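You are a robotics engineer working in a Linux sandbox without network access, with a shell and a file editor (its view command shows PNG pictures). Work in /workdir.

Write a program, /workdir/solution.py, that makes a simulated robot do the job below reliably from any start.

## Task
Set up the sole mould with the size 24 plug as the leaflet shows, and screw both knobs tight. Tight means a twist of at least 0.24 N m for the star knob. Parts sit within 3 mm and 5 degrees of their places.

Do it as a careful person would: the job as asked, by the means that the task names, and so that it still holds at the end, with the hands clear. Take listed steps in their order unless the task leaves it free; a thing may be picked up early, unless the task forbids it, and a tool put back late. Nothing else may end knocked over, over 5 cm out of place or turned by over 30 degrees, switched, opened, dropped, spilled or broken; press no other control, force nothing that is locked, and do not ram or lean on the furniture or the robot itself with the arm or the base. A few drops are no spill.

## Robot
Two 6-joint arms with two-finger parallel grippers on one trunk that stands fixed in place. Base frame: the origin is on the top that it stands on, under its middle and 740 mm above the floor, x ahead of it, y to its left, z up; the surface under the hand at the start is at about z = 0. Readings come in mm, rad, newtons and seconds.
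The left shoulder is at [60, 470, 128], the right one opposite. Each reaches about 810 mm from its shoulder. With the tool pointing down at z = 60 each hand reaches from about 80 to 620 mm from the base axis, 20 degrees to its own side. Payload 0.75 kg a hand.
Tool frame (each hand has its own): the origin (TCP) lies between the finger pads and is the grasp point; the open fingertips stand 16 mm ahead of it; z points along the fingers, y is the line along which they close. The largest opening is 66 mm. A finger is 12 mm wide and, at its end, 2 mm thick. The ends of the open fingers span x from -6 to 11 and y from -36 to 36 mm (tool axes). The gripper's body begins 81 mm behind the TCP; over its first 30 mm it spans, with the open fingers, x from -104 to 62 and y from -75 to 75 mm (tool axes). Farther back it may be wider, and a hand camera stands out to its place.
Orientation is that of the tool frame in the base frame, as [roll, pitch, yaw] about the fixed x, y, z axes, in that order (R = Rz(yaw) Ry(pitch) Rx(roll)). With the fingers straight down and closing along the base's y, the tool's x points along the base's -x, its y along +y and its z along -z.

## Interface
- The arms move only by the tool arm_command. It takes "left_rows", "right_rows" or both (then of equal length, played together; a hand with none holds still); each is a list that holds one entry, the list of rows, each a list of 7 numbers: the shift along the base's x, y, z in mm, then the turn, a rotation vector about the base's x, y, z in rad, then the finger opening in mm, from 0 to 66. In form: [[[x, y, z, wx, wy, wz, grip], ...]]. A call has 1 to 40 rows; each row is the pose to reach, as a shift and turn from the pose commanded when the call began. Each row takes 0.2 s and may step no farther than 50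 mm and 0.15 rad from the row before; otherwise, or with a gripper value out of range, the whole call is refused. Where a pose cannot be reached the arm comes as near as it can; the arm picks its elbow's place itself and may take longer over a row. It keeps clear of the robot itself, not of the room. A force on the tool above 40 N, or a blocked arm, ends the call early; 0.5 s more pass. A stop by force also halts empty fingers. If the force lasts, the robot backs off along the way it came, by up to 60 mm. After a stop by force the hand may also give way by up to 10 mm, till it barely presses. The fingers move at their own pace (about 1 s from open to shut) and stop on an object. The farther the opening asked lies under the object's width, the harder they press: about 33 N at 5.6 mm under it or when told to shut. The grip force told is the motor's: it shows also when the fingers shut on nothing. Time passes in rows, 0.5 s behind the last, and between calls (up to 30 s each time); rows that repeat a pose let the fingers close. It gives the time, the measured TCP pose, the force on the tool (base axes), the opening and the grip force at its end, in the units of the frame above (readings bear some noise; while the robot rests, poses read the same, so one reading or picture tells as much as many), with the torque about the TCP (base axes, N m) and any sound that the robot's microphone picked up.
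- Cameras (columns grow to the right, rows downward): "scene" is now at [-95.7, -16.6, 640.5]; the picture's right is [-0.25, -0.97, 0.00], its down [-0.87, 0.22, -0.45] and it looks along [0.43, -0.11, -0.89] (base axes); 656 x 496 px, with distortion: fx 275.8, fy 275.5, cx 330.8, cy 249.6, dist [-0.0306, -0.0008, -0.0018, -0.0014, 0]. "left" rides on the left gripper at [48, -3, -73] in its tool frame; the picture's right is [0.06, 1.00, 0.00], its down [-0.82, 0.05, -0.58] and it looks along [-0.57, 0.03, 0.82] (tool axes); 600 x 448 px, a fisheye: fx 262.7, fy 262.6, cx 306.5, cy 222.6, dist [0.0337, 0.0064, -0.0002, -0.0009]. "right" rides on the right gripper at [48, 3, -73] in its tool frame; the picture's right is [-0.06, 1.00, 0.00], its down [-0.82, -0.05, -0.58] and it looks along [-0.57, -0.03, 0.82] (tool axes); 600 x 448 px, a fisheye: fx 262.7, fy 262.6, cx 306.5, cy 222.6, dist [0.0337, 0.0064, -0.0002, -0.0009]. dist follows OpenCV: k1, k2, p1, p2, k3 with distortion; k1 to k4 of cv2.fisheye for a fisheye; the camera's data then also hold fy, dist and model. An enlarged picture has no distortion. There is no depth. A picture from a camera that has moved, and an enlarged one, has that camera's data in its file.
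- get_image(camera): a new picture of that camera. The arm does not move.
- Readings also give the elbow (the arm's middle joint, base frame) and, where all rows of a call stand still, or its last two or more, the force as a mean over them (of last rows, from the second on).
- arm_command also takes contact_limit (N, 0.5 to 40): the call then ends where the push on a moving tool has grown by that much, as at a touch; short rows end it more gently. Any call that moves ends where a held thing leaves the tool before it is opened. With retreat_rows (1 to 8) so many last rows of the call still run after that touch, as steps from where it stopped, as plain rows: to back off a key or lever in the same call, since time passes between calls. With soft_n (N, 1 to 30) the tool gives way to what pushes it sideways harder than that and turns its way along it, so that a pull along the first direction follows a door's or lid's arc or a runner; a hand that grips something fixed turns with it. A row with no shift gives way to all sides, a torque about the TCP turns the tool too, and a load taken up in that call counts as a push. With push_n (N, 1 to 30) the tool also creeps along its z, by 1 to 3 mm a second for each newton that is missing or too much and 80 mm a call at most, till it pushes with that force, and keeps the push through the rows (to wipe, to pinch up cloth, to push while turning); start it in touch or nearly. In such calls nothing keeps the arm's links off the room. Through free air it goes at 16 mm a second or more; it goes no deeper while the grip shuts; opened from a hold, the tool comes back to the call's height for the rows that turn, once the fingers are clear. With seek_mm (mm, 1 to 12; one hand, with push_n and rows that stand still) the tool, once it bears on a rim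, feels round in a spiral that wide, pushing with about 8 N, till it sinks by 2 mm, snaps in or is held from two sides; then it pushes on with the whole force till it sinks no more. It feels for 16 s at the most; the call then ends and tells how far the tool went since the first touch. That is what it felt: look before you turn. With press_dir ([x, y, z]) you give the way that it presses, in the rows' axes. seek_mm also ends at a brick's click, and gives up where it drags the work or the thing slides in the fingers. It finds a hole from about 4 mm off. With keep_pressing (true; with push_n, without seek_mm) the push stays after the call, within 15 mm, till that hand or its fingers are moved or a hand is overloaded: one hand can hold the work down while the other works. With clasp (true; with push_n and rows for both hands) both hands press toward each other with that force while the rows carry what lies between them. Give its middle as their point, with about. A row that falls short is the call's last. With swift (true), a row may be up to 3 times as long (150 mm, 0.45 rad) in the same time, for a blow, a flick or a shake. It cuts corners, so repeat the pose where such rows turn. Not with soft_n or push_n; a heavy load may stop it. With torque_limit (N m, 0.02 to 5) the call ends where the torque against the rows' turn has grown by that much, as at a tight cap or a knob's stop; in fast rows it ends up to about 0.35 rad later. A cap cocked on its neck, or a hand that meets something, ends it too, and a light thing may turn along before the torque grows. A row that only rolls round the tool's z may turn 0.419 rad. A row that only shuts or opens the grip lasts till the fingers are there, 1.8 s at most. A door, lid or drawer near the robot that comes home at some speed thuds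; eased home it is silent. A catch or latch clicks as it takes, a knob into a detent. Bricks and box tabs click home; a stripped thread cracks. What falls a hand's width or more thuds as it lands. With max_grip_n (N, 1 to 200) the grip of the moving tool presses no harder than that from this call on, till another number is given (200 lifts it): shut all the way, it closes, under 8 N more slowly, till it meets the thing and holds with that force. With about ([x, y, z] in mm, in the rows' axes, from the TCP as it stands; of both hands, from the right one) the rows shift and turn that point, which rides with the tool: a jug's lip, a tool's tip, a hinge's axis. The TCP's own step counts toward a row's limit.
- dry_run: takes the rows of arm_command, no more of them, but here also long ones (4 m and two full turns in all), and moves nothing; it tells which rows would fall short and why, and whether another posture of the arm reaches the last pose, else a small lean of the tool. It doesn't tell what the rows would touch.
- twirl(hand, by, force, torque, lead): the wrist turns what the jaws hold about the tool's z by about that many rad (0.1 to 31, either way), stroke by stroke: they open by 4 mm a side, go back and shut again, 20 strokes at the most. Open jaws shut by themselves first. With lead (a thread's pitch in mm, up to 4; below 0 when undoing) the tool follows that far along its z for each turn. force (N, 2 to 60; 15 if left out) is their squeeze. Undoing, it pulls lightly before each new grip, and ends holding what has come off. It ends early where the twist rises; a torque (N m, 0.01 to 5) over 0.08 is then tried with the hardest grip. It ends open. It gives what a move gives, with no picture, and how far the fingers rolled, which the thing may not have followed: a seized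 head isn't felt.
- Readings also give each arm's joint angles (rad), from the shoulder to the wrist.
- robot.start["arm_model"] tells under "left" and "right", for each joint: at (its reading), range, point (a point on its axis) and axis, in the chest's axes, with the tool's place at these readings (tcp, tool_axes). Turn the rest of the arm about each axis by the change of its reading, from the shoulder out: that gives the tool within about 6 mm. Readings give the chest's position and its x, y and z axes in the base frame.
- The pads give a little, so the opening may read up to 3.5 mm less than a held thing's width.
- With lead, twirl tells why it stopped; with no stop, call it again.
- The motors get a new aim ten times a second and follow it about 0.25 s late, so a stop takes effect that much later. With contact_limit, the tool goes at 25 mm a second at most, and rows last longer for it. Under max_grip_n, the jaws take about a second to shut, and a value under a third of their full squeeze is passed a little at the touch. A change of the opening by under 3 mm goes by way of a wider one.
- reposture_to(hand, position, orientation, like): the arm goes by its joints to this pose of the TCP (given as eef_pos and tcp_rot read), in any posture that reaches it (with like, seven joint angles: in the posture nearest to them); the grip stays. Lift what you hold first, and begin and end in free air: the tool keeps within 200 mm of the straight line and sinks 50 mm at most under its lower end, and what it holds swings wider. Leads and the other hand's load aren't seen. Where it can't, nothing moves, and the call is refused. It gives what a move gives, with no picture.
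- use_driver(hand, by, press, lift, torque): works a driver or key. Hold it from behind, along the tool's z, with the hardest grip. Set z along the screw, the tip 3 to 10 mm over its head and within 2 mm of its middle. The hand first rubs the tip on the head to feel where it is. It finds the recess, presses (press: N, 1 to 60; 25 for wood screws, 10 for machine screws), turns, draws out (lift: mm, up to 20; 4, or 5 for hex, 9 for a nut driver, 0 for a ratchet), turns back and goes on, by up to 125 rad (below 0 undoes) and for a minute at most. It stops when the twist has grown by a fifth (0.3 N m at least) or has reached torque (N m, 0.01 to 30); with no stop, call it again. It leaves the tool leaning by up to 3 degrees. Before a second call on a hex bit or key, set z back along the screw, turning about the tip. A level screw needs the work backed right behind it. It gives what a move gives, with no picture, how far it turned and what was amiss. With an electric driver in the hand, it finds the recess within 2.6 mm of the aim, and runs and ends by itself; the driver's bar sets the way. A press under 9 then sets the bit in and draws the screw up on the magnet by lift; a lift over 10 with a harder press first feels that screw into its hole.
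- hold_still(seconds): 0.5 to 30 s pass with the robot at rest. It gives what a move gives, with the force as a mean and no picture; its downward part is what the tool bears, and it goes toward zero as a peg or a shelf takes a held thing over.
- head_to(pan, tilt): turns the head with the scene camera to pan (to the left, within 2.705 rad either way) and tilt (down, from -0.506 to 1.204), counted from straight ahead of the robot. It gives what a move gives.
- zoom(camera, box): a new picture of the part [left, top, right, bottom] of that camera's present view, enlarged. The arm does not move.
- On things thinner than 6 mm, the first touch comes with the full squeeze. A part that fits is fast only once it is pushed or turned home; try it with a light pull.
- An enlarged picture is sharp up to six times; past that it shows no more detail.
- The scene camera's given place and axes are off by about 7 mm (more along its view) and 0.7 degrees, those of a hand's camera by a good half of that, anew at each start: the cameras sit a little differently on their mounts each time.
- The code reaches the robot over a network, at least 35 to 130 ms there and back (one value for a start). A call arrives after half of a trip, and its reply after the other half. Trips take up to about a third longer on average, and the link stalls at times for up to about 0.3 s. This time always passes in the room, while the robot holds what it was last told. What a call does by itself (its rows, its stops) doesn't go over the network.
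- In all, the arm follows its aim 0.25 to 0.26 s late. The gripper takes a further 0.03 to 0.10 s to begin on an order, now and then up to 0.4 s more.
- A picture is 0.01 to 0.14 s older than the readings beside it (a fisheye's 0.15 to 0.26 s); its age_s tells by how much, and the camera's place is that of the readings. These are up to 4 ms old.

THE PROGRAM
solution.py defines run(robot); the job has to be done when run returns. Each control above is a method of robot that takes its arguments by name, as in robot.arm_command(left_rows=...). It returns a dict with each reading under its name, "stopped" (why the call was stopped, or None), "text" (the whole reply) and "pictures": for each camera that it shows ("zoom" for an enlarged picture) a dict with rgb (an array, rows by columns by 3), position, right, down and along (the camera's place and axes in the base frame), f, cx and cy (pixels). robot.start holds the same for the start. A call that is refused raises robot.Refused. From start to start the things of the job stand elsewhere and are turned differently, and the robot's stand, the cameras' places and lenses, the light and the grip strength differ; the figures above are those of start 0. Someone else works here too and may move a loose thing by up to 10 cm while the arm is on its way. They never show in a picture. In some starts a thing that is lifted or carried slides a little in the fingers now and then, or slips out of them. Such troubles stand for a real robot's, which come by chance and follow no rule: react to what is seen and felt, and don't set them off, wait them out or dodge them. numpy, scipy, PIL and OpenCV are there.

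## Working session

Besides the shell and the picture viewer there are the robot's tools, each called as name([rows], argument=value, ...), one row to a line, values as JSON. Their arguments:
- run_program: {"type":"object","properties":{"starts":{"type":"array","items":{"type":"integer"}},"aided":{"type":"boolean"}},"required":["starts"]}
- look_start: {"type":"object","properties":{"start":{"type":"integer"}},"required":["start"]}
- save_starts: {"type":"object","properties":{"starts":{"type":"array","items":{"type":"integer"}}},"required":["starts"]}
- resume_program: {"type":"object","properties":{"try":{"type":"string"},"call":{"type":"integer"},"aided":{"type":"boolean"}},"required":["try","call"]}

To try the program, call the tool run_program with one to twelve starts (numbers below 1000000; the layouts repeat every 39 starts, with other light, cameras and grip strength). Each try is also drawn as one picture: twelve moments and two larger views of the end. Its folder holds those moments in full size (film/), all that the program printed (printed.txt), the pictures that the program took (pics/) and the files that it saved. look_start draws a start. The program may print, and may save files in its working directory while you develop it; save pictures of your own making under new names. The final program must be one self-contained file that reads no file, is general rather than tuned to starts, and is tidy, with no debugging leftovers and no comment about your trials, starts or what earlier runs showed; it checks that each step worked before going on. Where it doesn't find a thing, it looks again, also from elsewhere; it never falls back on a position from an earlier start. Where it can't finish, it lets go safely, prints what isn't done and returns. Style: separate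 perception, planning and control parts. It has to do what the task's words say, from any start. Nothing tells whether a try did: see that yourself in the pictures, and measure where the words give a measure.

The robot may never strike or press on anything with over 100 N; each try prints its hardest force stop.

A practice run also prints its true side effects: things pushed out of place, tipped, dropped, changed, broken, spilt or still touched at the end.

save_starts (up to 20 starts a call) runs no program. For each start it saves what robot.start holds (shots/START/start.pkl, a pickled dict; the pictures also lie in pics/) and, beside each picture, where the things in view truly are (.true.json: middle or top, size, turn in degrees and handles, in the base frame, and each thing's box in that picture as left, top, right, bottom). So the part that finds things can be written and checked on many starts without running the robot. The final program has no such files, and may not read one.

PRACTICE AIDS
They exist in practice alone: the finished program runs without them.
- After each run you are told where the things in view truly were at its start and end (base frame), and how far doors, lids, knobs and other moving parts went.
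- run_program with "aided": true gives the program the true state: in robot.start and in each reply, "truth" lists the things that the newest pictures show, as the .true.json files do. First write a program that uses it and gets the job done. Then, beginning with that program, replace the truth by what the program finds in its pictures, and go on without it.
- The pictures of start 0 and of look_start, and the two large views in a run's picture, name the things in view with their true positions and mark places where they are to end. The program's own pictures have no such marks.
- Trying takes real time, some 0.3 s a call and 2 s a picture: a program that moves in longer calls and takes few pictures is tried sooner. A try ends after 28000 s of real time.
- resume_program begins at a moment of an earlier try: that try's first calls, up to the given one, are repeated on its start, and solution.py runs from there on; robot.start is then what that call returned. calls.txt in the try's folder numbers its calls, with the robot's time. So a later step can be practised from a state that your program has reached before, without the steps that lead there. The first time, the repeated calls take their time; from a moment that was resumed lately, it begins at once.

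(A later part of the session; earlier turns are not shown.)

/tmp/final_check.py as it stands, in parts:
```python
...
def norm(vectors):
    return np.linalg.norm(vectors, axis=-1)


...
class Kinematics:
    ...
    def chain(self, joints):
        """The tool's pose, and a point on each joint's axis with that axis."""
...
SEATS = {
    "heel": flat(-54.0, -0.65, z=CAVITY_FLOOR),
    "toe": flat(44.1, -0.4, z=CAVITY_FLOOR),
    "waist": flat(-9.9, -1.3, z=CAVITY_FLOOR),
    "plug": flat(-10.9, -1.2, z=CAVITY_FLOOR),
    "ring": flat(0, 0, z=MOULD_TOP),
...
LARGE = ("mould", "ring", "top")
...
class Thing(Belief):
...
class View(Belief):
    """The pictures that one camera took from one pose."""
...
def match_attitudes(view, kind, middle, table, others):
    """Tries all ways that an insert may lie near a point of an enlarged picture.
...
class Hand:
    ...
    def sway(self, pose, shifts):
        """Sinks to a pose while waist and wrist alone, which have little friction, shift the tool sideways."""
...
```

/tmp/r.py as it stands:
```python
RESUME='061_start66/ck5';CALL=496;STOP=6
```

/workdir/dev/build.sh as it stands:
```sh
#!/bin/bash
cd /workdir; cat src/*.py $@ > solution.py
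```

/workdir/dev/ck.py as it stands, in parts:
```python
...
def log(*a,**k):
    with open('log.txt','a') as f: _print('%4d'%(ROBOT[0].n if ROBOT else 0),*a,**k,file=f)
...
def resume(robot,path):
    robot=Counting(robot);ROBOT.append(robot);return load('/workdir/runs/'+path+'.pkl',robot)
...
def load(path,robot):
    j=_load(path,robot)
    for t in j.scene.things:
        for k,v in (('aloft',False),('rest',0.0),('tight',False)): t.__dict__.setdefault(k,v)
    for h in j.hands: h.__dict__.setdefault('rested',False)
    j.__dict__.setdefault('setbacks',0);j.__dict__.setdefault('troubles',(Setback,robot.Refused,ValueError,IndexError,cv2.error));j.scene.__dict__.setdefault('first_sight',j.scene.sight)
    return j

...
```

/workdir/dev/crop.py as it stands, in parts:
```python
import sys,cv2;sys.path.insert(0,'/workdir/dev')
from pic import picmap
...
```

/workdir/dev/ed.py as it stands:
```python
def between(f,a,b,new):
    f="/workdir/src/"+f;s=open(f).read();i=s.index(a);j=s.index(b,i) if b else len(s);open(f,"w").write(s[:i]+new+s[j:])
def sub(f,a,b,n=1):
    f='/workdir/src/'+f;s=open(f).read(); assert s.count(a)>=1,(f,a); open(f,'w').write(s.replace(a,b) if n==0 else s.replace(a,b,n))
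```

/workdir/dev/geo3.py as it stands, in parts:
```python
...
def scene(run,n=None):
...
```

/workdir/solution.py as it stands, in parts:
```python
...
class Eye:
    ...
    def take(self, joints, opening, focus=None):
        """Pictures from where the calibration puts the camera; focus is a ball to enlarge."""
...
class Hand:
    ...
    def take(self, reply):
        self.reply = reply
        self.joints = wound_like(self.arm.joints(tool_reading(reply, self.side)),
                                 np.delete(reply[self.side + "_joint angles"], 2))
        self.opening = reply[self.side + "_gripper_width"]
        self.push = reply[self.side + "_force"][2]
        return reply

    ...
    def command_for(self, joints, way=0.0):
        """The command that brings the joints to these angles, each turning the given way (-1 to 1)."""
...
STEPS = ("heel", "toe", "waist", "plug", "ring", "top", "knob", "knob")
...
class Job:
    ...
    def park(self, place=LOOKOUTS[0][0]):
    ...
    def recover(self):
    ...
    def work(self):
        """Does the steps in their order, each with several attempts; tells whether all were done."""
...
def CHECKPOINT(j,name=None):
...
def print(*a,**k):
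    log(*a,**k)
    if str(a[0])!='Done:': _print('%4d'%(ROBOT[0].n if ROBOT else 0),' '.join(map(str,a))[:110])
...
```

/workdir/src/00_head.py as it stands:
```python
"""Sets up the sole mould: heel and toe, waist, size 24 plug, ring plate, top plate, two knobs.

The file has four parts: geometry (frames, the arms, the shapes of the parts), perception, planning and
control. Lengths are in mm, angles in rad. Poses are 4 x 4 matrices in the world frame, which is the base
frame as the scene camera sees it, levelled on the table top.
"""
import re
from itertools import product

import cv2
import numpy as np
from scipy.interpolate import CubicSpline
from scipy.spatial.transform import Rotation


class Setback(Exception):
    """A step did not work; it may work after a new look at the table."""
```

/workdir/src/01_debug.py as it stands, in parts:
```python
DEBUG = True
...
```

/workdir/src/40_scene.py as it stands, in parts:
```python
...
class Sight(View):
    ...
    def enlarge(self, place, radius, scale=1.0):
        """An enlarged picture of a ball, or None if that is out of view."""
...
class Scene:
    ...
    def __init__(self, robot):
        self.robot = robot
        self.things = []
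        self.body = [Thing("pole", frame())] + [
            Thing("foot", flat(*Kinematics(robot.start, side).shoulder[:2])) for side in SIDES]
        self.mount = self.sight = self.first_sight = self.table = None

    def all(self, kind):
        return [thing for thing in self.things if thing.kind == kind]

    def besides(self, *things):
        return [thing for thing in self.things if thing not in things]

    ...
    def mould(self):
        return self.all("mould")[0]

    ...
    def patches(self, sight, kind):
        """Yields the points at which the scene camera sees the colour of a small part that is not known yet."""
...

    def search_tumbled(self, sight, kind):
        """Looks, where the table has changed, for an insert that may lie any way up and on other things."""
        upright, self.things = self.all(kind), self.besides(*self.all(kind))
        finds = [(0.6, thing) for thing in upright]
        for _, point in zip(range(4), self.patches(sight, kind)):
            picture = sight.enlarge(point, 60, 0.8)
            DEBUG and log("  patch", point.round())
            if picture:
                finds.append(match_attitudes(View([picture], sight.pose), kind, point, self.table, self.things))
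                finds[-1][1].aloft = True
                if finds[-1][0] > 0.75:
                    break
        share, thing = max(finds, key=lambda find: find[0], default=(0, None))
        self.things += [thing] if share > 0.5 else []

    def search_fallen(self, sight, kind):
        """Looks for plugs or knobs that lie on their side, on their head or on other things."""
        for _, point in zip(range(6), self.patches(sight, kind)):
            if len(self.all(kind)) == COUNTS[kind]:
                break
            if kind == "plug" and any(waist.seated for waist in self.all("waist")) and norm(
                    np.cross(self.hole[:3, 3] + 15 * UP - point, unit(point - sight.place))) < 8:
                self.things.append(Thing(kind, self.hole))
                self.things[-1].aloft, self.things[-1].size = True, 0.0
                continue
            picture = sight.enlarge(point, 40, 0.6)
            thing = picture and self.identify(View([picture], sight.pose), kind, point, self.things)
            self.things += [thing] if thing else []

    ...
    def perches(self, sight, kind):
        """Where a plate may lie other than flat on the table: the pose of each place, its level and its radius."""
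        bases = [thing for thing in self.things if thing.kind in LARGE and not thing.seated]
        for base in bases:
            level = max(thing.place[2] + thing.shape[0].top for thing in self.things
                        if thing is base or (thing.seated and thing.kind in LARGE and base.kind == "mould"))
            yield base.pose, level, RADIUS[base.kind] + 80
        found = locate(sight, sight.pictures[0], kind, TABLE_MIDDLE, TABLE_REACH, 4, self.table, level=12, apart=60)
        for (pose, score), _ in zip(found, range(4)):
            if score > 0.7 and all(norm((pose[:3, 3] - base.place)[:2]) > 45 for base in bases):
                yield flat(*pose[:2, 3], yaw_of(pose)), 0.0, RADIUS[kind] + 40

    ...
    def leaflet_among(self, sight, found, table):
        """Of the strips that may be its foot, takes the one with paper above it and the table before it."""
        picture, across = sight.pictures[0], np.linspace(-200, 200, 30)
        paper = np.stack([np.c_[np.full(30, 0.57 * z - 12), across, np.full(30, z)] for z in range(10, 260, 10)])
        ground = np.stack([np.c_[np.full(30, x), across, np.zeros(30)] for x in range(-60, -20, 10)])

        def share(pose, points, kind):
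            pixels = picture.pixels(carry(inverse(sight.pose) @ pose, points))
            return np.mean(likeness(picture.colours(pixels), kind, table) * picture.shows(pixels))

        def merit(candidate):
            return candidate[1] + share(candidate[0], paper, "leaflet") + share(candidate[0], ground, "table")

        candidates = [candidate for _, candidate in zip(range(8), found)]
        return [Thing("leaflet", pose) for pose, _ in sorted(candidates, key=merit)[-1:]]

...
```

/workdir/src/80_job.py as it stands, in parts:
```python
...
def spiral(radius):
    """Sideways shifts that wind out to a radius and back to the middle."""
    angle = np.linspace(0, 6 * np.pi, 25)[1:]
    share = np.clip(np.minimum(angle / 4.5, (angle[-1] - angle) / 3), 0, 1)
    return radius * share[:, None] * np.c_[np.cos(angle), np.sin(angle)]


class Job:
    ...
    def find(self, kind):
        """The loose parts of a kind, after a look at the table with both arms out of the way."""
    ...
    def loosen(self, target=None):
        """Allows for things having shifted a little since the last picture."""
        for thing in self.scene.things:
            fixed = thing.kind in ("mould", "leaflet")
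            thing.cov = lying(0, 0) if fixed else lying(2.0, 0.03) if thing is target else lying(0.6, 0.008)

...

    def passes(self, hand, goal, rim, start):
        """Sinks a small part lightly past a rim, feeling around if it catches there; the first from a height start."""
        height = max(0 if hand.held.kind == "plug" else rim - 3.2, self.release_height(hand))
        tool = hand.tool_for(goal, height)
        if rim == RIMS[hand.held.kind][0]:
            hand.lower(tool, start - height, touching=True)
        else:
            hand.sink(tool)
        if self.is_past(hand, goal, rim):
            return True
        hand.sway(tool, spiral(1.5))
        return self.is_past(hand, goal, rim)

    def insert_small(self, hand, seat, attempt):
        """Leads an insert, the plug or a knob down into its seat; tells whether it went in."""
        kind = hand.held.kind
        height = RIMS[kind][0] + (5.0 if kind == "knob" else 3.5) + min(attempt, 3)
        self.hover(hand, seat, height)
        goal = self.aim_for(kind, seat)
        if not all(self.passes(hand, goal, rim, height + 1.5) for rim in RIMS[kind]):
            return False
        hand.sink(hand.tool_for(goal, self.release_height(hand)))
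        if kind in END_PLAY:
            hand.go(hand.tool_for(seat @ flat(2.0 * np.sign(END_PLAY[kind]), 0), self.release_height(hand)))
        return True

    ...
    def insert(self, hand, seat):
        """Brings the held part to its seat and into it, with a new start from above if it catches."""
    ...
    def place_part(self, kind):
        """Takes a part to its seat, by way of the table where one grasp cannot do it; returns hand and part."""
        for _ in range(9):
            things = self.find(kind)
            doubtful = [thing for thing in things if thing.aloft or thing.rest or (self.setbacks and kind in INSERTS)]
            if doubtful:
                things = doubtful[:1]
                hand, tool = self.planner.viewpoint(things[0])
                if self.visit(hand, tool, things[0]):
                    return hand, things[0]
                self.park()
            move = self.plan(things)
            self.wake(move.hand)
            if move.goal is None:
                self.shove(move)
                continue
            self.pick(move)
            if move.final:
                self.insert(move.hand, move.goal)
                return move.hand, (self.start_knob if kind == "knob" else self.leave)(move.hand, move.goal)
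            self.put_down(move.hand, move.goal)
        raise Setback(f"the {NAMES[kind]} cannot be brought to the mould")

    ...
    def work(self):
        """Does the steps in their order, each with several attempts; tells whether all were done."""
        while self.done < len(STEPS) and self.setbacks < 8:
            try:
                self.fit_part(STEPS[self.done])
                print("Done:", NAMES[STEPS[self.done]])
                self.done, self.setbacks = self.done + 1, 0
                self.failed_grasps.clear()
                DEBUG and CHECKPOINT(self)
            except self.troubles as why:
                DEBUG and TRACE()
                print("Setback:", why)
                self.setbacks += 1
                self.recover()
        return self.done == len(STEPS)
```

```bash
cd /workdir; cat > /tmp/e.py <<'E'
import sys;sys.path.insert(0,'/workdir/dev')
from ed import *
sub('00_head.py','from itertools import product','from itertools import chain, islice, product')
sub('40_scene.py','''        self.things = []
        self.body''','''        self.things, self.visited = [], []
        self.body''')
between('40_scene.py','    def search_tumbled','    def search_fallen','''    def search_tumbled(self, sight, kind):
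        """Looks, where the table has changed, for an insert that may lie any way up and on other things.

        A find counts for less each time that a hand has been to it before.
        """
        upright, self.things = self.all(kind), self.besides(*self.all(kind))
        finds = [(0.6, thing) for thing in upright]
        for point in chain([thing.middle for thing in upright], islice(self.patches(sight, kind), 4)):
            picture = sight.enlarge(point, 60, 0.8)
            DEBUG and log("  patch", point.round())
            if not picture:
                continue
            share, thing = match_attitudes(View([picture], sight.pose), kind, point, self.table, self.things)
            if share > 0.5:
                thing.aloft = True
                finds.append((share - 0.1 * sum(norm(thing.middle - place) < 25 for place in self.visited), thing))
                if finds[-1][0] > 0.75:
                    break
        self.things += [thing for _, thing in sorted(finds, key=lambda find: find[0])[-1:]]

''')
sub('40_scene.py','for _, point in zip(range(6), self.patches(sight, kind)):','for point in islice(self.patches(sight, kind), 6):')
sub('40_scene.py','for (pose, score), _ in zip(found, range(4)):','for pose, score in islice(found, 4):')
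sub('40_scene.py','''        candidates = [candidate for _, candidate in zip(range(8), found)]
        return [Thing("leaflet", pose) for pose, _ in sorted(candidates, key=merit)[-1:]]''','''        return [Thing("leaflet", pose) for pose, _ in sorted(islice(found, 8), key=merit)[-1:]]''')
sub('80_job.py','''                things = doubtful[:1]
''','''                things = doubtful[:1]
                self.scene.visited.append(things[0].middle)
''')
sub('80_job.py','''                self.failed_grasps.clear()
''','''                self.failed_grasps, self.scene.visited = [], []
''')
sub('80_job.py','''        """Allows for things having shifted a little since the last picture."""
        for thing in self.scene.things:
''','''        """Allows for things having shifted a little since the last picture; a seated plate only within its play."""
        for thing in self.scene.things:
            if thing.seated and thing.kind in LARGE:
                thing.pose = self.scene.mould.pose @ SEATS[thing.kind]
''')
sub('80_job.py','''    def passes(self, hand, goal, rim, start):
        """Sinks a small part lightly past a rim, feeling around if it catches there; the first from a height start."""
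''','''    def passes(self, hand, goal, rim, start, radius):
        """Sinks a small part lightly past a rim, the first from a height start; feels around if it catches there."""
''')
sub('80_job.py','hand.sway(tool, spiral(1.5))','hand.sway(tool, spiral(radius))')
sub('80_job.py','self.passes(hand, goal, rim, height + 1.5) for','self.passes(hand, goal, rim, height + 1.5, 1.5 + 0.4 * attempt) for')
E
python3 /tmp/e.py; grep -n "failed_grasps\|\.seated = " src/*.py | cut -c1-140; sed -i "s/j.__dict__.setdefault('setbacks',0);/j.__dict__.setdefault('setbacks',0);j.scene.__dict__.setdefault('visited',[]);/" dev/ck.py; grep -n "sits top\|sits ring" runs/065_*/log.txt runs/061_*/log.txt | cut -d: -f1,3- | cut -c6-100
```

```text
src/30_camera.py:81:        self.seated = self.tight = self.aloft = False
src/80_job.py:30:        self.failed_grasps, self.wrong_plugs = [], []
src/80_job.py:171:        self.failed_grasps.append((hand, grasp))
src/80_job.py:187:        self.failed_grasps.pop()
src/80_job.py:320:        thing.seated = level and straight and norm((thing.place - seat[:3, 3])[:2]) < 2.8
src/80_job.py:353:                plug.seated = True
src/80_job.py:461:        knob.seated = knob.tight = True
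src/80_job.py:478:            moves = [self.planner.righting(thing, self.failed_grasps) if thing.rest else
src/80_job.py:479:                     self.planner.transfer(thing, seats, self.failed_grasps) for thing in things]
src/80_job.py:552:                self.failed_grasps, self.scene.visited = [], []
065_start85/log.txt: 347   sits ring -0.7 0.4 [-0.1  0.4 -0.1 -0.2 -0.3 -0.3]
065_start85/log.txt: 441   sits top 0.1 0.4 [-0.3  0.4  0.2 -0.   0.1  0.1]
065_start86/log.txt: 383   sits ring 0.1 0.6 [ 0.1 -0.1  0.3 -0.1 -0.   0.1]
065_start86/log.txt: 448   sits top -0.0 0.7 [ 0.4  0.9  0.3  0.1 -0.1  0.1]
065_start88/log.txt: 437   sits ring -0.3 0.6 [-0.  -0.2  0.1 -0.1 -0.3  0.2]
065_start88/log.txt: 502   sits top 0.0 0.5 [-0.3  0.6  0.2  0.1 -0.1 -0. ]
065_start89/log.txt: 395   sits ring -0.4 0.1 [-0.5 -0.3 -0.1 -0.1 -0.1 -0.1]
065_start89/log.txt: 480   sits top 0.0 0.3 [ 0.2  1.3  0.2  0.1 -0.1  0. ]
065_start90/log.txt: 358   sits ring -0.1 0.3 [-0.2  0.2  0.1 -0.  -0.1  0.3]
065_start90/log.txt: 428   sits top 0.2 0.7 [ 0.5  1.   0.4 -0.1  0.1  0. ]
065_start91/log.txt: 390   sits ring -0.4 0.6 [ 0.1  0.4  0.1 -0.2 -0.1 -0.2]
065_start91/log.txt: 466   sits top 0.0 0.8 [ 0.   0.3  0.4 -0.2  0.1 -0.1]
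065_start92/log.txt: 372   sits ring -0.4 0.4 [-0.2 -0.   0.   0.  -0.4 -0. ]
065_start92/log.txt: 440   sits top 0.1 0.6 [-0.1  0.4  0.3 -0.1 -0.  -0.1]
065_start93/log.txt: 444   sits ring -0.4 0.8 [ 0.2 -0.4  0.2 -0.1  0.5  0.3]
065_start93/log.txt: 511   sits top 0.1 0.6 [ 0.2  0.1  0.3 -0.1  0.1  0.1]
065_start94/log.txt: 405   sits ring 0.2 0.3 [ 0.1 -0.2  0.3 -0.   0.   0.3]
065_start94/log.txt: 473   sits top -0.4 1.0 [-0.1 -0.3  0.3  0.3  0.2  0. ]
065_start95/log.txt: 397   sits ring -0.2 0.3 [ 0.  -0.5  0.  -0.1 -0.1 -0.1]
065_start95/log.txt: 487   sits top -0.1 1.6 [ 0.5 -0.3  0.7  0.5  0.   0.1]
065_start96/log.txt: 372   sits ring -0.1 0.5 [-0.5 -0.1  0.2 -0.1 -0.2 -0.2]
065_start96/log.txt: 458   sits top 0.4 0.5 [ 0.2  0.8  0.4 -0.   0.1 -0. ]
061_start51/log.txt: 344   sits ring -0.3 0.5 [-0.2  0.2  0.1 -0.1 -0.2  0.3]
061_start51/log.txt: 412   sits top 0.3 0.6 [ 0.1  0.7  0.4 -0.1  0.   0.1]
061_start66/log.txt: 392   sits ring 4.2 36.2 [14.4  7.6 20.2 -8.3 -1.5  9.9]
061_start66/log.txt: 429   sits ring 4.5 37.5 [ 4.8  2.  21.  -7.9 -2.4  3.2]
061_start66/log.txt: 466   sits ring -0.1 0.8 [ 0.2 -0.3  0.4  0.2 -0.1  0. ]
061_start66/log.txt: 514   sits top 1.8 8.7 [-1.2  5.3  5.3  0.   3.4  0.1]
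061_start66/log.txt: 553   sits top -9.0 -3.8 [  -0.    -0.7   -6.4    2.1    1.2 -179. ]
061_start66/log.txt: 592   sits top 4.6 11.9 [-2.3  5.5  8.3 -0.1  3.7  0.1]
061_start66/log.txt: 631   sits top -23.6 17.7 [ -0.8   8.1  -3.   -2.2  16.5 177. ]
061_start66/log.txt: 670   sits top 5.3 9.2 [-1.8  6.9  7.3  0.2  1.7  0.1]
061_start66/log.txt: 709   sits top -8.1 -4.7 [  -0.    -0.2   -6.4    2.     0.4 -179. ]
061_start66/log.txt: 748   sits top 1.8 12.7 [-1.8  5.4  7.2 -0.   5.5  0.1]
061_start66/log.txt: 785   sits top -9.1 -4.3 [  -0.    -0.4   -6.7    1.6    1.2 -179. ]
061_start73/log.txt: 387   sits ring 0.1 0.5 [-0.1 -0.1  0.3 -0.1 -0.1  0.2]
061_start73/log.txt: 460   sits top 0.2 0.5 [-0.   0.7  0.3 -0.1 -0.  -0. ]
061_start74/log.txt: 391   sits ring -0.0 0.4 [-0.2 -0.1  0.2 -0.1 -0.1  0.1]
061_start74/log.txt: 459   sits top 0.5 0.8 [-0.   0.6  0.6  0.1 -0.  -0.1]
061_start75/log.txt: 405   sits ring -0.1 0.5 [-0.1  0.3  0.2 -0.1 -0.2  0.3]
061_start75/log.txt: 491   sits top -0.6 2.2 [-0.4  0.5  0.8 -0.6 -0.4  0.1]
061_start76/log.txt: 421   sits ring 0.0 0.3 [-0.1 -0.1  0.2 -0.  -0.1  0.1]
061_start76/log.txt: 486   sits top 0.1 0.6 [ 0.2  0.5  0.3 -0.1  0.1  0. ]
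061_start78/log.txt: 405   sits ring -0.3 0.4 [-0.  -0.7  0.  -0.   0.3 -0.2]
061_start78/log.txt: 470   sits top 0.1 0.4 [ 0.2  0.6  0.2  0.1 -0.  -0.1]
061_start79/log.txt: 352   sits ring 0.0 0.3 [-0.4 -0.5  0.1  0.  -0.1 -0.1]
061_start79/log.txt: 420   sits top 0.3 0.7 [0.3 0.1 0.5 0.  0.2 0.1]
061_start80/log.txt: 385   sits ring 0.2 0.3 [-0.6 -0.6  0.3 -0.  -0.   0. ]
061_start80/log.txt: 453   sits top -0.1 0.6 [ 0.2  0.8  0.3  0.2 -0.1  0. ]
061_start82/log.txt: 367   sits ring 0.2 0.4 [-0.4 -0.   0.3 -0.  -0.1 -0. ]
061_start82/log.txt: 440   sits top -0.0 0.5 [0.4 0.  0.2 0.1 0.1 0. ]
061_start83/log.txt: 377   sits ring -0.3 0.3 [ 0.2 -0.5  0.   0.   0.3  0.2]
061_start83/log.txt: 449   sits top 0.2 0.5 [-0.2  0.8  0.3 -0.1 -0.   0. ]
061_start84/log.txt: 398   sits ring -0.3 0.4 [-0.3  0.3  0.1 -0.1 -0.2  0.3]
061_start84/log.txt: 475   sits top -0.0 0.3 [-0.3  0.2  0.1 -0.   0.1  0.2]
```

```bash
cd /workdir; cat > dev/rsm.py <<'E'
def run(robot):
    t=robot.start['time_s']
    if t<1: return
    path,call,stop=min(MULTI,key=lambda m:abs(m[0]-t))[1:]
    j=resume(robot,path)
    globals()['STEPS']=STEPS[:stop]
    if call:
        j.robot.n=call;j.stale=True;j.setbacks=1
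        for h in j.hands: h.take(robot.start);h.command=h.command_for(h.joints);h.parked=None;h.grip=min(66,max(h.opening,30))
        j.recover()
    j.work();j.park()
E
awk '$1>=178 && $1<=188' runs/065_start87/calls.txt | cut -c1-100; awk '$1==441' runs/065_start85/calls.txt
echo "MULTI=[(510,'065_start85/ck6',0,8),(197,'065_start87/ck2',182,3)]" > /tmp/r.py; dev/build.sh dev/ck.py /tmp/r.py dev/rsm.py; python3 -c "import ast;ast.parse(open('solution.py').read())"
```

```text
178 191.3 s arm_command
179 192.3 s hold_still
180 192.4 s get_image
181 193.8 s arm_command
182 194.9 s arm_command
183 195.1 s dry_run
184 198.8 s arm_command
185 200.1 s head_to
186 201.1 s hold_still
187 201.2 s get_image
188 202.4 s zoom
441 510.5 s get_image
```

resume_program(try="065_start85", call=441, aided=true)

```text
start 85: the program ran to its end; ended at 954 s after 321 calls; force stops 0; side effects: none; picture: runs/066_start85/film.png
truly, at the start (base frame, mm): heel insert middle [209.0, 2.0, 8.0], turned -138.0 degrees; waist insert middle [237.0, 170.0, 8.0], turned 169.0 degrees; toe insert middle [117.0, 240.0, 8.0], turned -161.0 degrees; size plug middle [133.0, 13.0, 8.0], turned -50.0 degrees; ring plate middle [374.0, 404.0, 7.0], turned -18.0 degrees; top plate middle [422.0, -311.0, 22.0], turned -96.0 degrees; star knob middle [252.0, -368.0, 14.0], turned 128.0 degrees; star knob middle [449.0, -148.0, 14.0], turned -2.0 degrees; size plug middle [255.0, -280.0, 8.0], turned -90.0 degrees; size plug middle [310.0, -310.0, 8.0], turned -90.0 degrees; mould leaflet middle [616.0, 144.0, 133.0], turned -93.0 degrees
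truly, at the end (base frame, mm): ring plate middle [365.0, 30.0, 33.0], turned -90.0 degrees; top plate middle [365.0, 30.0, 59.0], turned -90.0 degrees; star knob middle [402.0, -56.0, 62.0], turned 102.0 degrees; star knob middle [328.0, 116.0, 62.0], turned -107.0 degrees; size plug middle [310.0, -310.0, 8.0], turned -90.0 degrees; size plug middle [255.0, -280.0, 8.0], turned -90.0 degrees; sealed wax tin middle [645.0, -370.0, 30.0], turned -78.0 degrees
```

resume_program(try="065_start87", call=182, aided=true)

```text
start 87: the program ran to its end; ended at 313 s after 100 calls; force stops 0; side effects: none; picture: runs/067_start87/film.png
truly, at the start (base frame, mm): heel insert middle [159.0, 135.0, 8.0], turned -58.0 degrees; waist insert middle [163.0, 2.0, 8.0], turned 43.0 degrees; toe insert middle [433.0, 373.0, 8.0], turned 70.0 degrees; size plug middle [374.0, -308.0, 8.0], turned -8.0 degrees; ring plate middle [381.0, 199.0, 7.0], turned 176.0 degrees; top plate middle [127.0, -221.0, 22.0], turned 135.0 degrees; star knob middle [477.0, -24.0, 14.0], turned -69.0 degrees; star knob middle [298.0, -482.0, 14.0], turned 150.0 degrees; mould leaflet middle [634.0, -70.0, 133.0], turned -90.0 degrees; size plug middle [255.0, -380.0, 8.0], turned -90.0 degrees
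truly, at the end (base frame, mm): heel insert middle [365.0, -15.0, 26.0], turned -90.0 degrees; waist insert middle [363.0, -60.0, 26.0], turned -90.0 degrees; toe insert middle [364.0, -115.0, 26.0], turned -90.0 degrees; size plug middle [374.0, -308.0, 8.0], turned -8.0 degrees; ring plate middle [381.0, 199.0, 7.0], turned 176.0 degrees; top plate middle [184.0, -167.0, 22.0], turned 140.0 degrees; star knob middle [477.0, -24.0, 14.0], turned -69.0 degrees; star knob middle [298.0, -482.0, 14.0], turned 150.0 degrees; size plug middle [310.0, -410.0, 8.0], turned -90.0 degrees; size plug middle [255.0, -380.0, 8.0], turned -90.0 degrees; sealed wax tin middle [645.0, -470.0, 30.0], turned -78.0 degrees
```

```bash
cd /workdir; grep -v "held\|^ *[0-9]* \(ring\|top\|tin\|plug\|knob\|heel\|toe\|waist\|mould\) [01]" runs/066_start85/log.txt | cut -c1-150 | head -90; echo; grep -v "held\|settle\|hover" runs/067_start87/log.txt | cut -c1-150 | head -50
```

```text
 447 MOVE knob right 0.13 w 34.5 slant 0.00 rest 0.0 True [ 236. -381.    0.] (np.float64(0.0), array([391., -72.]))
 451   settle 1 [-1.1  0.7  0.8  0.1  0.1 -0.1] knob 0.93/90 plug 0.96/18 plug 0.97/30 tin 0.92/103
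 454   settle 1 [-0.4 -0.2 -0.  -0.   0.1 -0. ] knob 0.91/116 plug 0.94/18 plug 0.97/25 tin 0.91/108
 460   at [-0.3  0.6 -0.5  0.1 -0.1 -0.1]
 461   gripped 34.2 34.5 33.3
 464   settle 1 [-0.4  0.1  0.1  0.   0.1  0. ] plug 0.96/38 tin 0.91/103
 464     TRUE star  [ 250. -369.   69.] mine-true [-15.9 -12.8   0.4] yaw 128.0 7.5
 468   settle 1 [ 0.5 -0.4 -0.4 -0.  -0.  -0.1] mould 0.82/78 knob 0.89/28 top 0.99/110
 468     TRUE star  [399. -56. 120.] mine-true [-10.  -16.3  -0.4] yaw 120.0 -0.1
 471   settle 1 [ 1.1 -0.4 -0.4  0.  -0.2 -0.3] mould 0.78/45 top 0.95/69
 471     TRUE star  [400. -56.  81.] mine-true [ -9.7 -16.2  -0.7] yaw 120.0 -0.7
 476   settle 1 [-0.1 -0.1 -0.  -0.1  0.  -0. ] mould 0.69/31 top 0.96/63
 476     TRUE star  [400. -56.  78.] mine-true [-10.5 -15.7   0.1] yaw 120.0 -0.2
 476   hover [-2.   0.3  0.8 -0.1  0.3  0.6] [ 1. -2.  0. -0.  3.  3.]
 480   hover [-0.2  0.2  1.5  0.2 -0.2  0.1] [ 0.  0. -2. -0.  5.  4.]
 485   settle 1 [-0.1 -0.1 -0.1 -0.   0.  -0. ] mould 0.74/47 top 0.93/76
 485     TRUE star  [402. -56.  78.] mine-true [-10.3 -16.3  -0.4] yaw 120.0 -0.8
 485   hover [ 0.3 -0.4  0.3 -0.2 -0.   0. ] [ 0. -0. -1.  1.  3.  3.]
 490   settle 1 [ 0.2 -0.2  0.1  0.  -0.  -0. ] mould 0.59/34 top 0.94/56
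 490     TRUE star  [402. -56.  70.] mine-true [-10.2 -16.2   0. ] yaw 120.0 -1.5
 490   rim 11.8 low 8.8 high 10.2 [ 0.9 -0.6  9.5 -1.6 -1.6 -0.7] 0.9
 492   down [ 0.9 -0.4  8.2 -0.2 -0.4 -0.5] 9.8
 497   settle 1 [-0.1  0.3 -0.  -0.2 -0.1  0.1] mould 0.91/95 knob 0.97/79 ring 0.91/58 top 0.94/116
 497   inspect knob 0.83
 503   stroke True [0.   0.06] 34.2 5.0
 503   from 7.4 turned 4.94
 507   settle 1 [-0.1 -0.2 -0.5 -0.1  0.   0. ] mould 0.86/72 knob 0.96/80 ring 0.92/47 top 0.90/117
 507   inspect knob 0.91
 513   stroke True [0.   0.01] 34.2 3.4
 513   from 6.5 turned 5.24
 517   settle 1 [-0.1 -0.2 -0.1 -0.1  0.   0.1] mould 0.88/77 knob 0.97/77 ring 0.97/48 top 0.89/117
 517   inspect knob 0.89
 523   stroke True [0.   0.04] 34.2 3.4
 523   from 5.4 turned 5.23
 527   settle 1 [-0.1  0.1  0.  -0.  -0.   0.1] mould 0.85/71 knob 0.97/75 ring 0.96/46 top 0.90/114
 527   inspect knob 0.9
 533   stroke True [0.   0.04] 34.2 3.0
 533   from 4.4 turned 5.26
 537   settle 1 [-0.1  0.2 -0.1 -0.  -0.1 -0. ] mould 0.86/78 knob 0.97/80 ring 0.96/47 top 0.91/114
 537   inspect knob 0.9
 543   stroke True [0.   0.06] 34.2 3.8
 543   from 3.2 turned 5.23
 547   settle 1 [-0.   0.   0.1 -0.  -0.   0. ] mould 0.88/79 knob 0.97/82 ring 0.98/47 top 0.89/113
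 547   inspect knob 0.89
 553   stroke True [0.   0.05] 34.2 3.3
 553   from 2.2 turned 5.23
 557   settle 1 [ 0.1 -0.2  0.1 -0.1 -0.  -0. ] mould 0.87/76 knob 0.97/78 ring 0.97/46 top 0.89/113
 557   inspect knob 0.91
 563   roll stopped: stopped in row 38 (right hand): the torque grew by the amount asked; the commanded pose is now the measured one
 569   stroke False [ 0.   -0.19  0.18  0.31  0.35  0.36  0.47  0.44] 34.2 -1.7
 569   from 1.1 turned 5.03
 572   settle 1 [-0.2  0.1  0.1  0.  -0.   0. ] mould 0.88/27 knob 0.96/75 plug 0.94/30 tin 0.83/27 top 0.96/52
 572   inspect knob 0.97
 572   tight at 0.6328196665340187
 573 Done: star knob
 573 CHECKPOINT ck7 573 696.5 real 471
 578 MOVE knob right 1.6 w 34.5 slant 0.00 rest 0.0 False [ 437. -165.   -0.] (np.float64(0.0), array([230.,  25.]))
 583   settle 1 [ 0.1  0.1  0.7  0.  -0.1  0. ] mould 0.82/147 knob 0.94/67 ring 0.65/39 top 0.93/25
 586   settle 1 [ 0.1  0.1  0.4 -0.  -0.1  0. ] mould 0.69/115 knob 0.95/86 top 0.99/22
 592   at [-1.1  0.7 -0.3 -0.1  0.4  0.2]
 593   gripped 34.2 34.5 32.8
 596   settle 1 [ 0. -0. -0.  0.  0. -0.] mould 0.78/136 ring 0.38/21
 596     TRUE star  [ 448. -148.   70.] mine-true [-11.8 -16.5  -0.6] yaw -2.0 -2.9
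 602   settle 1 [-0.3  0.  -0.4 -0.1  0.2  0.1] mould 0.86/138 ring 0.55/71 top 0.88/159
 602     TRUE star  [236.  38.  68.] mine-true [ -8.8 -14.2  -0.2] yaw -138.0 -138.6
 607   settle 1 [-0.6 -0.4  0.3 -0.1  0.2 -0. ] mould 0.91/139 ring 0.43/60 top 0.82/116
 607     TRUE star  [239.  38.  20.] mine-true [ -9.4 -14.1   0.9] yaw -137.0 -138.1
 609     descend 3.4 [-0.6 -0.9  0.5 -0.1  0.4  0. ] 2.2
 611     descend -0.5 [-0.5 -0.7  0.5  0.   0.3 -0.1] 6.3
 613     descend -0.5 [-0.5 -0.5  0.5  0.   0.3 -0.1] 6.1
 615     descend -0.5 [-0.4 -0.4  0.5  0.1  0.2 -0.1] 6.1
 622 MOVE knob left 0.0 w 34.5 slant 0.00 rest 0.0 True [230.  25.   0.] (np.float64(0.0), array([320., 101.]))
 627   settle 1 [ 0.  -0.1 -0.  -0.  -0.  -0. ] mould 0.98/85 ring 1.00/34 top 0.80/69 knob 0.91/80
 630   settle 1 [-0.  -0.2  0.1 -0.   0.  -0.1] mould 0.96/81 ring 0.84/27 top 0.69/34 knob 0.93/116
 636   at [-0.5 -0.9 -0.2  0.2  0.3  0.4]
 637   gripped 34.2 34.5 33.2
 640   settle 1 [-0.  -0.  -0.1 -0.   0.   0. ] mould 0.99/77 ring 0.97/28 top 0.77/57
 640     TRUE star  [238.  40.  69.] mine-true [ -9.3 -13.5  -0.8] yaw -138.0 -138.6
 644   settle 1 [ 0.3 -0.  -0.1  0.  -0.1 -0. ] mould 0.63/93 top 0.93/115 knob 0.96/53
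 644     TRUE star  [327. 118. 122.] mine-true [ -7.9 -15.5  -0.8] yaw -95.0 -95.4
 647   settle 1 [ 0.1  0.1  0.1  0.  -0.1  0. ] mould 0.68/106 top 0.93/100
 647     TRUE star  [326. 116.  83.] mine-true [ -7.9 -15.   -0.5] yaw -90.0 -91.3
 652   settle 1 [-0.   0.1  0.1 -0.  -0.   0. ] mould 0.67/107 top 0.93/101
 652     TRUE star  [327. 116.  81.] mine-true [ -8.2 -15.4  -0.5] yaw -90.0 -90.7
 652   hover [-1.2 -0.4  3.2  0.2  0.4  0.2] [ 1. -1.  1. -2.  1. -0.]
 656   hover [-0.1  0.6  0.7  0.1 -0.   0.1] [ 1. -1.  2. -1. -1. -2.]
 661   settle 1 [-0.2  0.  -0.1  0.  -0.   0. ] mould 0.68/108 top 0.93/102
 661     TRUE star  [328. 116.  78.] mine-true [ -7.9 -14.6  -0.3] yaw -90.0 -91.1
 661   hover [ 0.2  0.3  0.4 -0.3  0.  -0.3] [ 1.  0.  0. -2.  1.  1.]
 666   settle 1 [-0.  -0.1  0.3 -0.  -0.1 -0.1] mould 0.69/108 top 0.92/99

 194 ring 1.52 [0.96 0.65]
 195 top 1.45 [0.93 0.82]
 196 waist 1.49 [0.78]
 197 knob 1.38 [0.98]
 198 knob 1.4 [0.95]
 199 plug 1.44 [0.95]
 199 {23: (0.97, -89.1), 24: (0.76, -94.9), 25: (0.88, -90.8)}
 200 plug 1.44 [0.95]
 200 {23: (0.76, -0.4), 24: (0.96, -7.6), 25: (0.73, -11.4)}
 201 plug 1.42 [0.92]
 201 {23: (0.89, -89.7), 24: (0.74, -86.1), 25: (0.97, -91.3)}
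 202 tin 1.01 [0.64]
 203   patch [167.   6.   8.]
 203   attitudes waist [(0.91, 0.8, 0.0), (0.91, 0.8, 0.0), (0.91, 0.8, 0.0), (0.89, 0.79, 0.0), (0.89, 0.79, 0.0), (0.87, 0.87, 1.3)]
 203   faces [(0.908, 0.805, 0.01), (0.857, 0.75, 2.79)] tread 1.06
 210   attitudes waist [(1.16, 0.88, 0.0), (1.15, 0.88, 0.0), (1.15, 0.88, 0.0), (1.15, 0.87, 0.0), (1.14, 0.86, 0.0), (1.13, 0.85, 0.1)]
 210   faces [(1.155, 0.88, 0.01), (0.973, 0.694, 2.98)] tread 1.53
 210   identified 0.88 [166.3   5.5   7.9] tilt 0.00 False
 210   sits waist -17.8 -17.8 [-196.5   60.6  -17.8    0.    -0.   131.3]
 214 MOVE waist right 0.0 w 52.0 slant 0.00 rest 0.0 True [166.   6.   0.] (np.float64(0.0), array([363., -55.]))
 218 mount right 0.97 [-1.5 -0.1 -1.3]
 241   at [-1.3  0.5 -0.3 -0.2  0.4  0. ]
 242   gripped 51.1 52.0 33.0
 245     TRUE waist [168.   1.  62.] mine-true [-1.7  5.2 -0.2] yaw 43.0 42.9
 249     TRUE waist [364. -61.  85.] mine-true [-0.   5.1  0.1] yaw -90.0 -89.7
 252     TRUE waist [364. -61.  52.] mine-true [-1.   5.2 -0.4] yaw -90.0 -89.8
 257     TRUE waist [364. -61.  48.] mine-true [-1.   5.1 -0.5] yaw -90.0 -89.7
 266     TRUE waist [364. -60.  46.] mine-true [-0.8  5.2 -0.7] yaw -90.0 -89.7
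 271     TRUE waist [364. -60.  40.] mine-true [-0.8  5.2 -0.9] yaw -90.0 -89.8
 271   rim 15.7 low 13.4 high 13.5 [ 0.4  0.2 13.4 -0.2  0.   0. ] 0.7
 274     TRUE waist [363. -59.  32.] mine-true [-0.6  5.1 -0.5] yaw -90.0 -89.9
 274   rim 7.8 low 5.8 high 5.9 [-0.4  1.2  5.8  0.1 -0.  -0.1] 0.8
 276   down [-0.6  0.8  2.5  0.1  0.   0.1] 0.5
 280   inspect waist 0.95
 280   sits waist -0.4 0.4 [-0.5  0.4 -0.   0.7  0.3 -0.2]
 280 Done: waist insert
 280 CHECKPOINT ck3 280 308.6 real 347
```

```bash
cd /workdir; cp -r src bak/src068; python3 dev/final.py; cp solution.py bak/solution_068.py; python3 -c "import ast;ast.parse(open('solution.py').read())"; grep -c "DEBUG\|CHECKPOINT\|truth" solution.py; wc -l solution.py; awk 'length>120' solution.py | wc -l; diff bak/solution_063.py solution.py | grep -c '^[<>]'; tail -12 solution.py
```

```text
unused in edge_points {'eye', 'spacing'}
unused in hides {'margin', 'eye'}
never used set()
undefined {'islice'}
2656 lines
0
2656 solution.py
0
58
                self.recover()
        return self.done == len(STEPS)


def run(robot):
    job = Job(robot)
    if not job.work():
        print("Not done:", ", ".join(NAMES[kind] for kind in STEPS[job.done:]))
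    try:
        job.park()
    except job.troubles as why:
        print("The hands are not parked:", why)
```

```bash
cd /workdir; grep -n "islice" solution.py | cut -c1-130; grep -n "undefined" -B8 dev/final.py | cut -c1-200; python3 -c "
import solution; print(solution.islice, solution.chain)"; grep -n "chain" solution.py | cut -c1-120
```

```text
8:from itertools import chain, islice, product
1204:        for point in chain([thing.middle for thing in upright], islice(self.patches(sight, kind), 4)):
1218:        for point in islice(self.patches(sight, kind), 6):
1261:        for pose, score in islice(found, 4):
1313:        return [Thing("leaflet", pose) for pose, _ in sorted(islice(found, 8), key=merit)[-1:]]
17-        st={n.id for n in ast.walk(f) if isinstance(n,ast.Name) and isinstance(n.ctx,ast.Store)}|{a.arg for a in f.args.args}|{n.name for n in ast.walk(f) if isinstance(n,ast.ExceptHandler) and n.n
18-        ld={n.id for n in ast.walk(f) if isinstance(n,ast.Name) and isinstance(n.ctx,ast.Load)}
19-        if st-ld-{'_','self'}: print('unused in',f.name,st-ld-{'_','self'})
20-names=[n.name for n in ast.walk(t) if isinstance(n,(ast.FunctionDef,ast.ClassDef))]+[n.id for a in t.body if isinstance(a,ast.Assign) for x in a.targets for n in ast.walk(x) if isinstance(n,ast.Nam
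21-used={n.id for n in ast.walk(t) if isinstance(n,ast.Name) and isinstance(n.ctx,ast.Load)}|{n.attr for n in ast.walk(t) if isinstance(n,ast.Attribute) and isinstance(n.ctx,ast.Load)}
22-print('never used',set(names)-used-{'run','__init__'})
23-import builtins
24-defined=set(names)|set(dir(builtins))|{n.id for n in ast.walk(t) if isinstance(n,ast.Name) and isinstance(n.ctx,ast.Store)}|{a.arg for n in ast.walk(t) if isinstance(n,ast.arguments) for a in n.arg
25:print('undefined',{n.id for n in ast.walk(t) if isinstance(n,ast.Name)}-defined)
<class 'itertools.islice'> <class 'itertools.chain'>
8:from itertools import chain, islice, product
125:    def chain(self, joints):
137:        return self.chain(joints)[0]
1012:        pose, points, axes = self.arm.chain(joints)
1017:        pose, points, axes = self.arm.chain(joints + self.values[:6] + sag @ self.values[6:9])
1204:        for point in chain([thing.middle for thing in upright], islice(self.patches(sight, kind), 4)):
```

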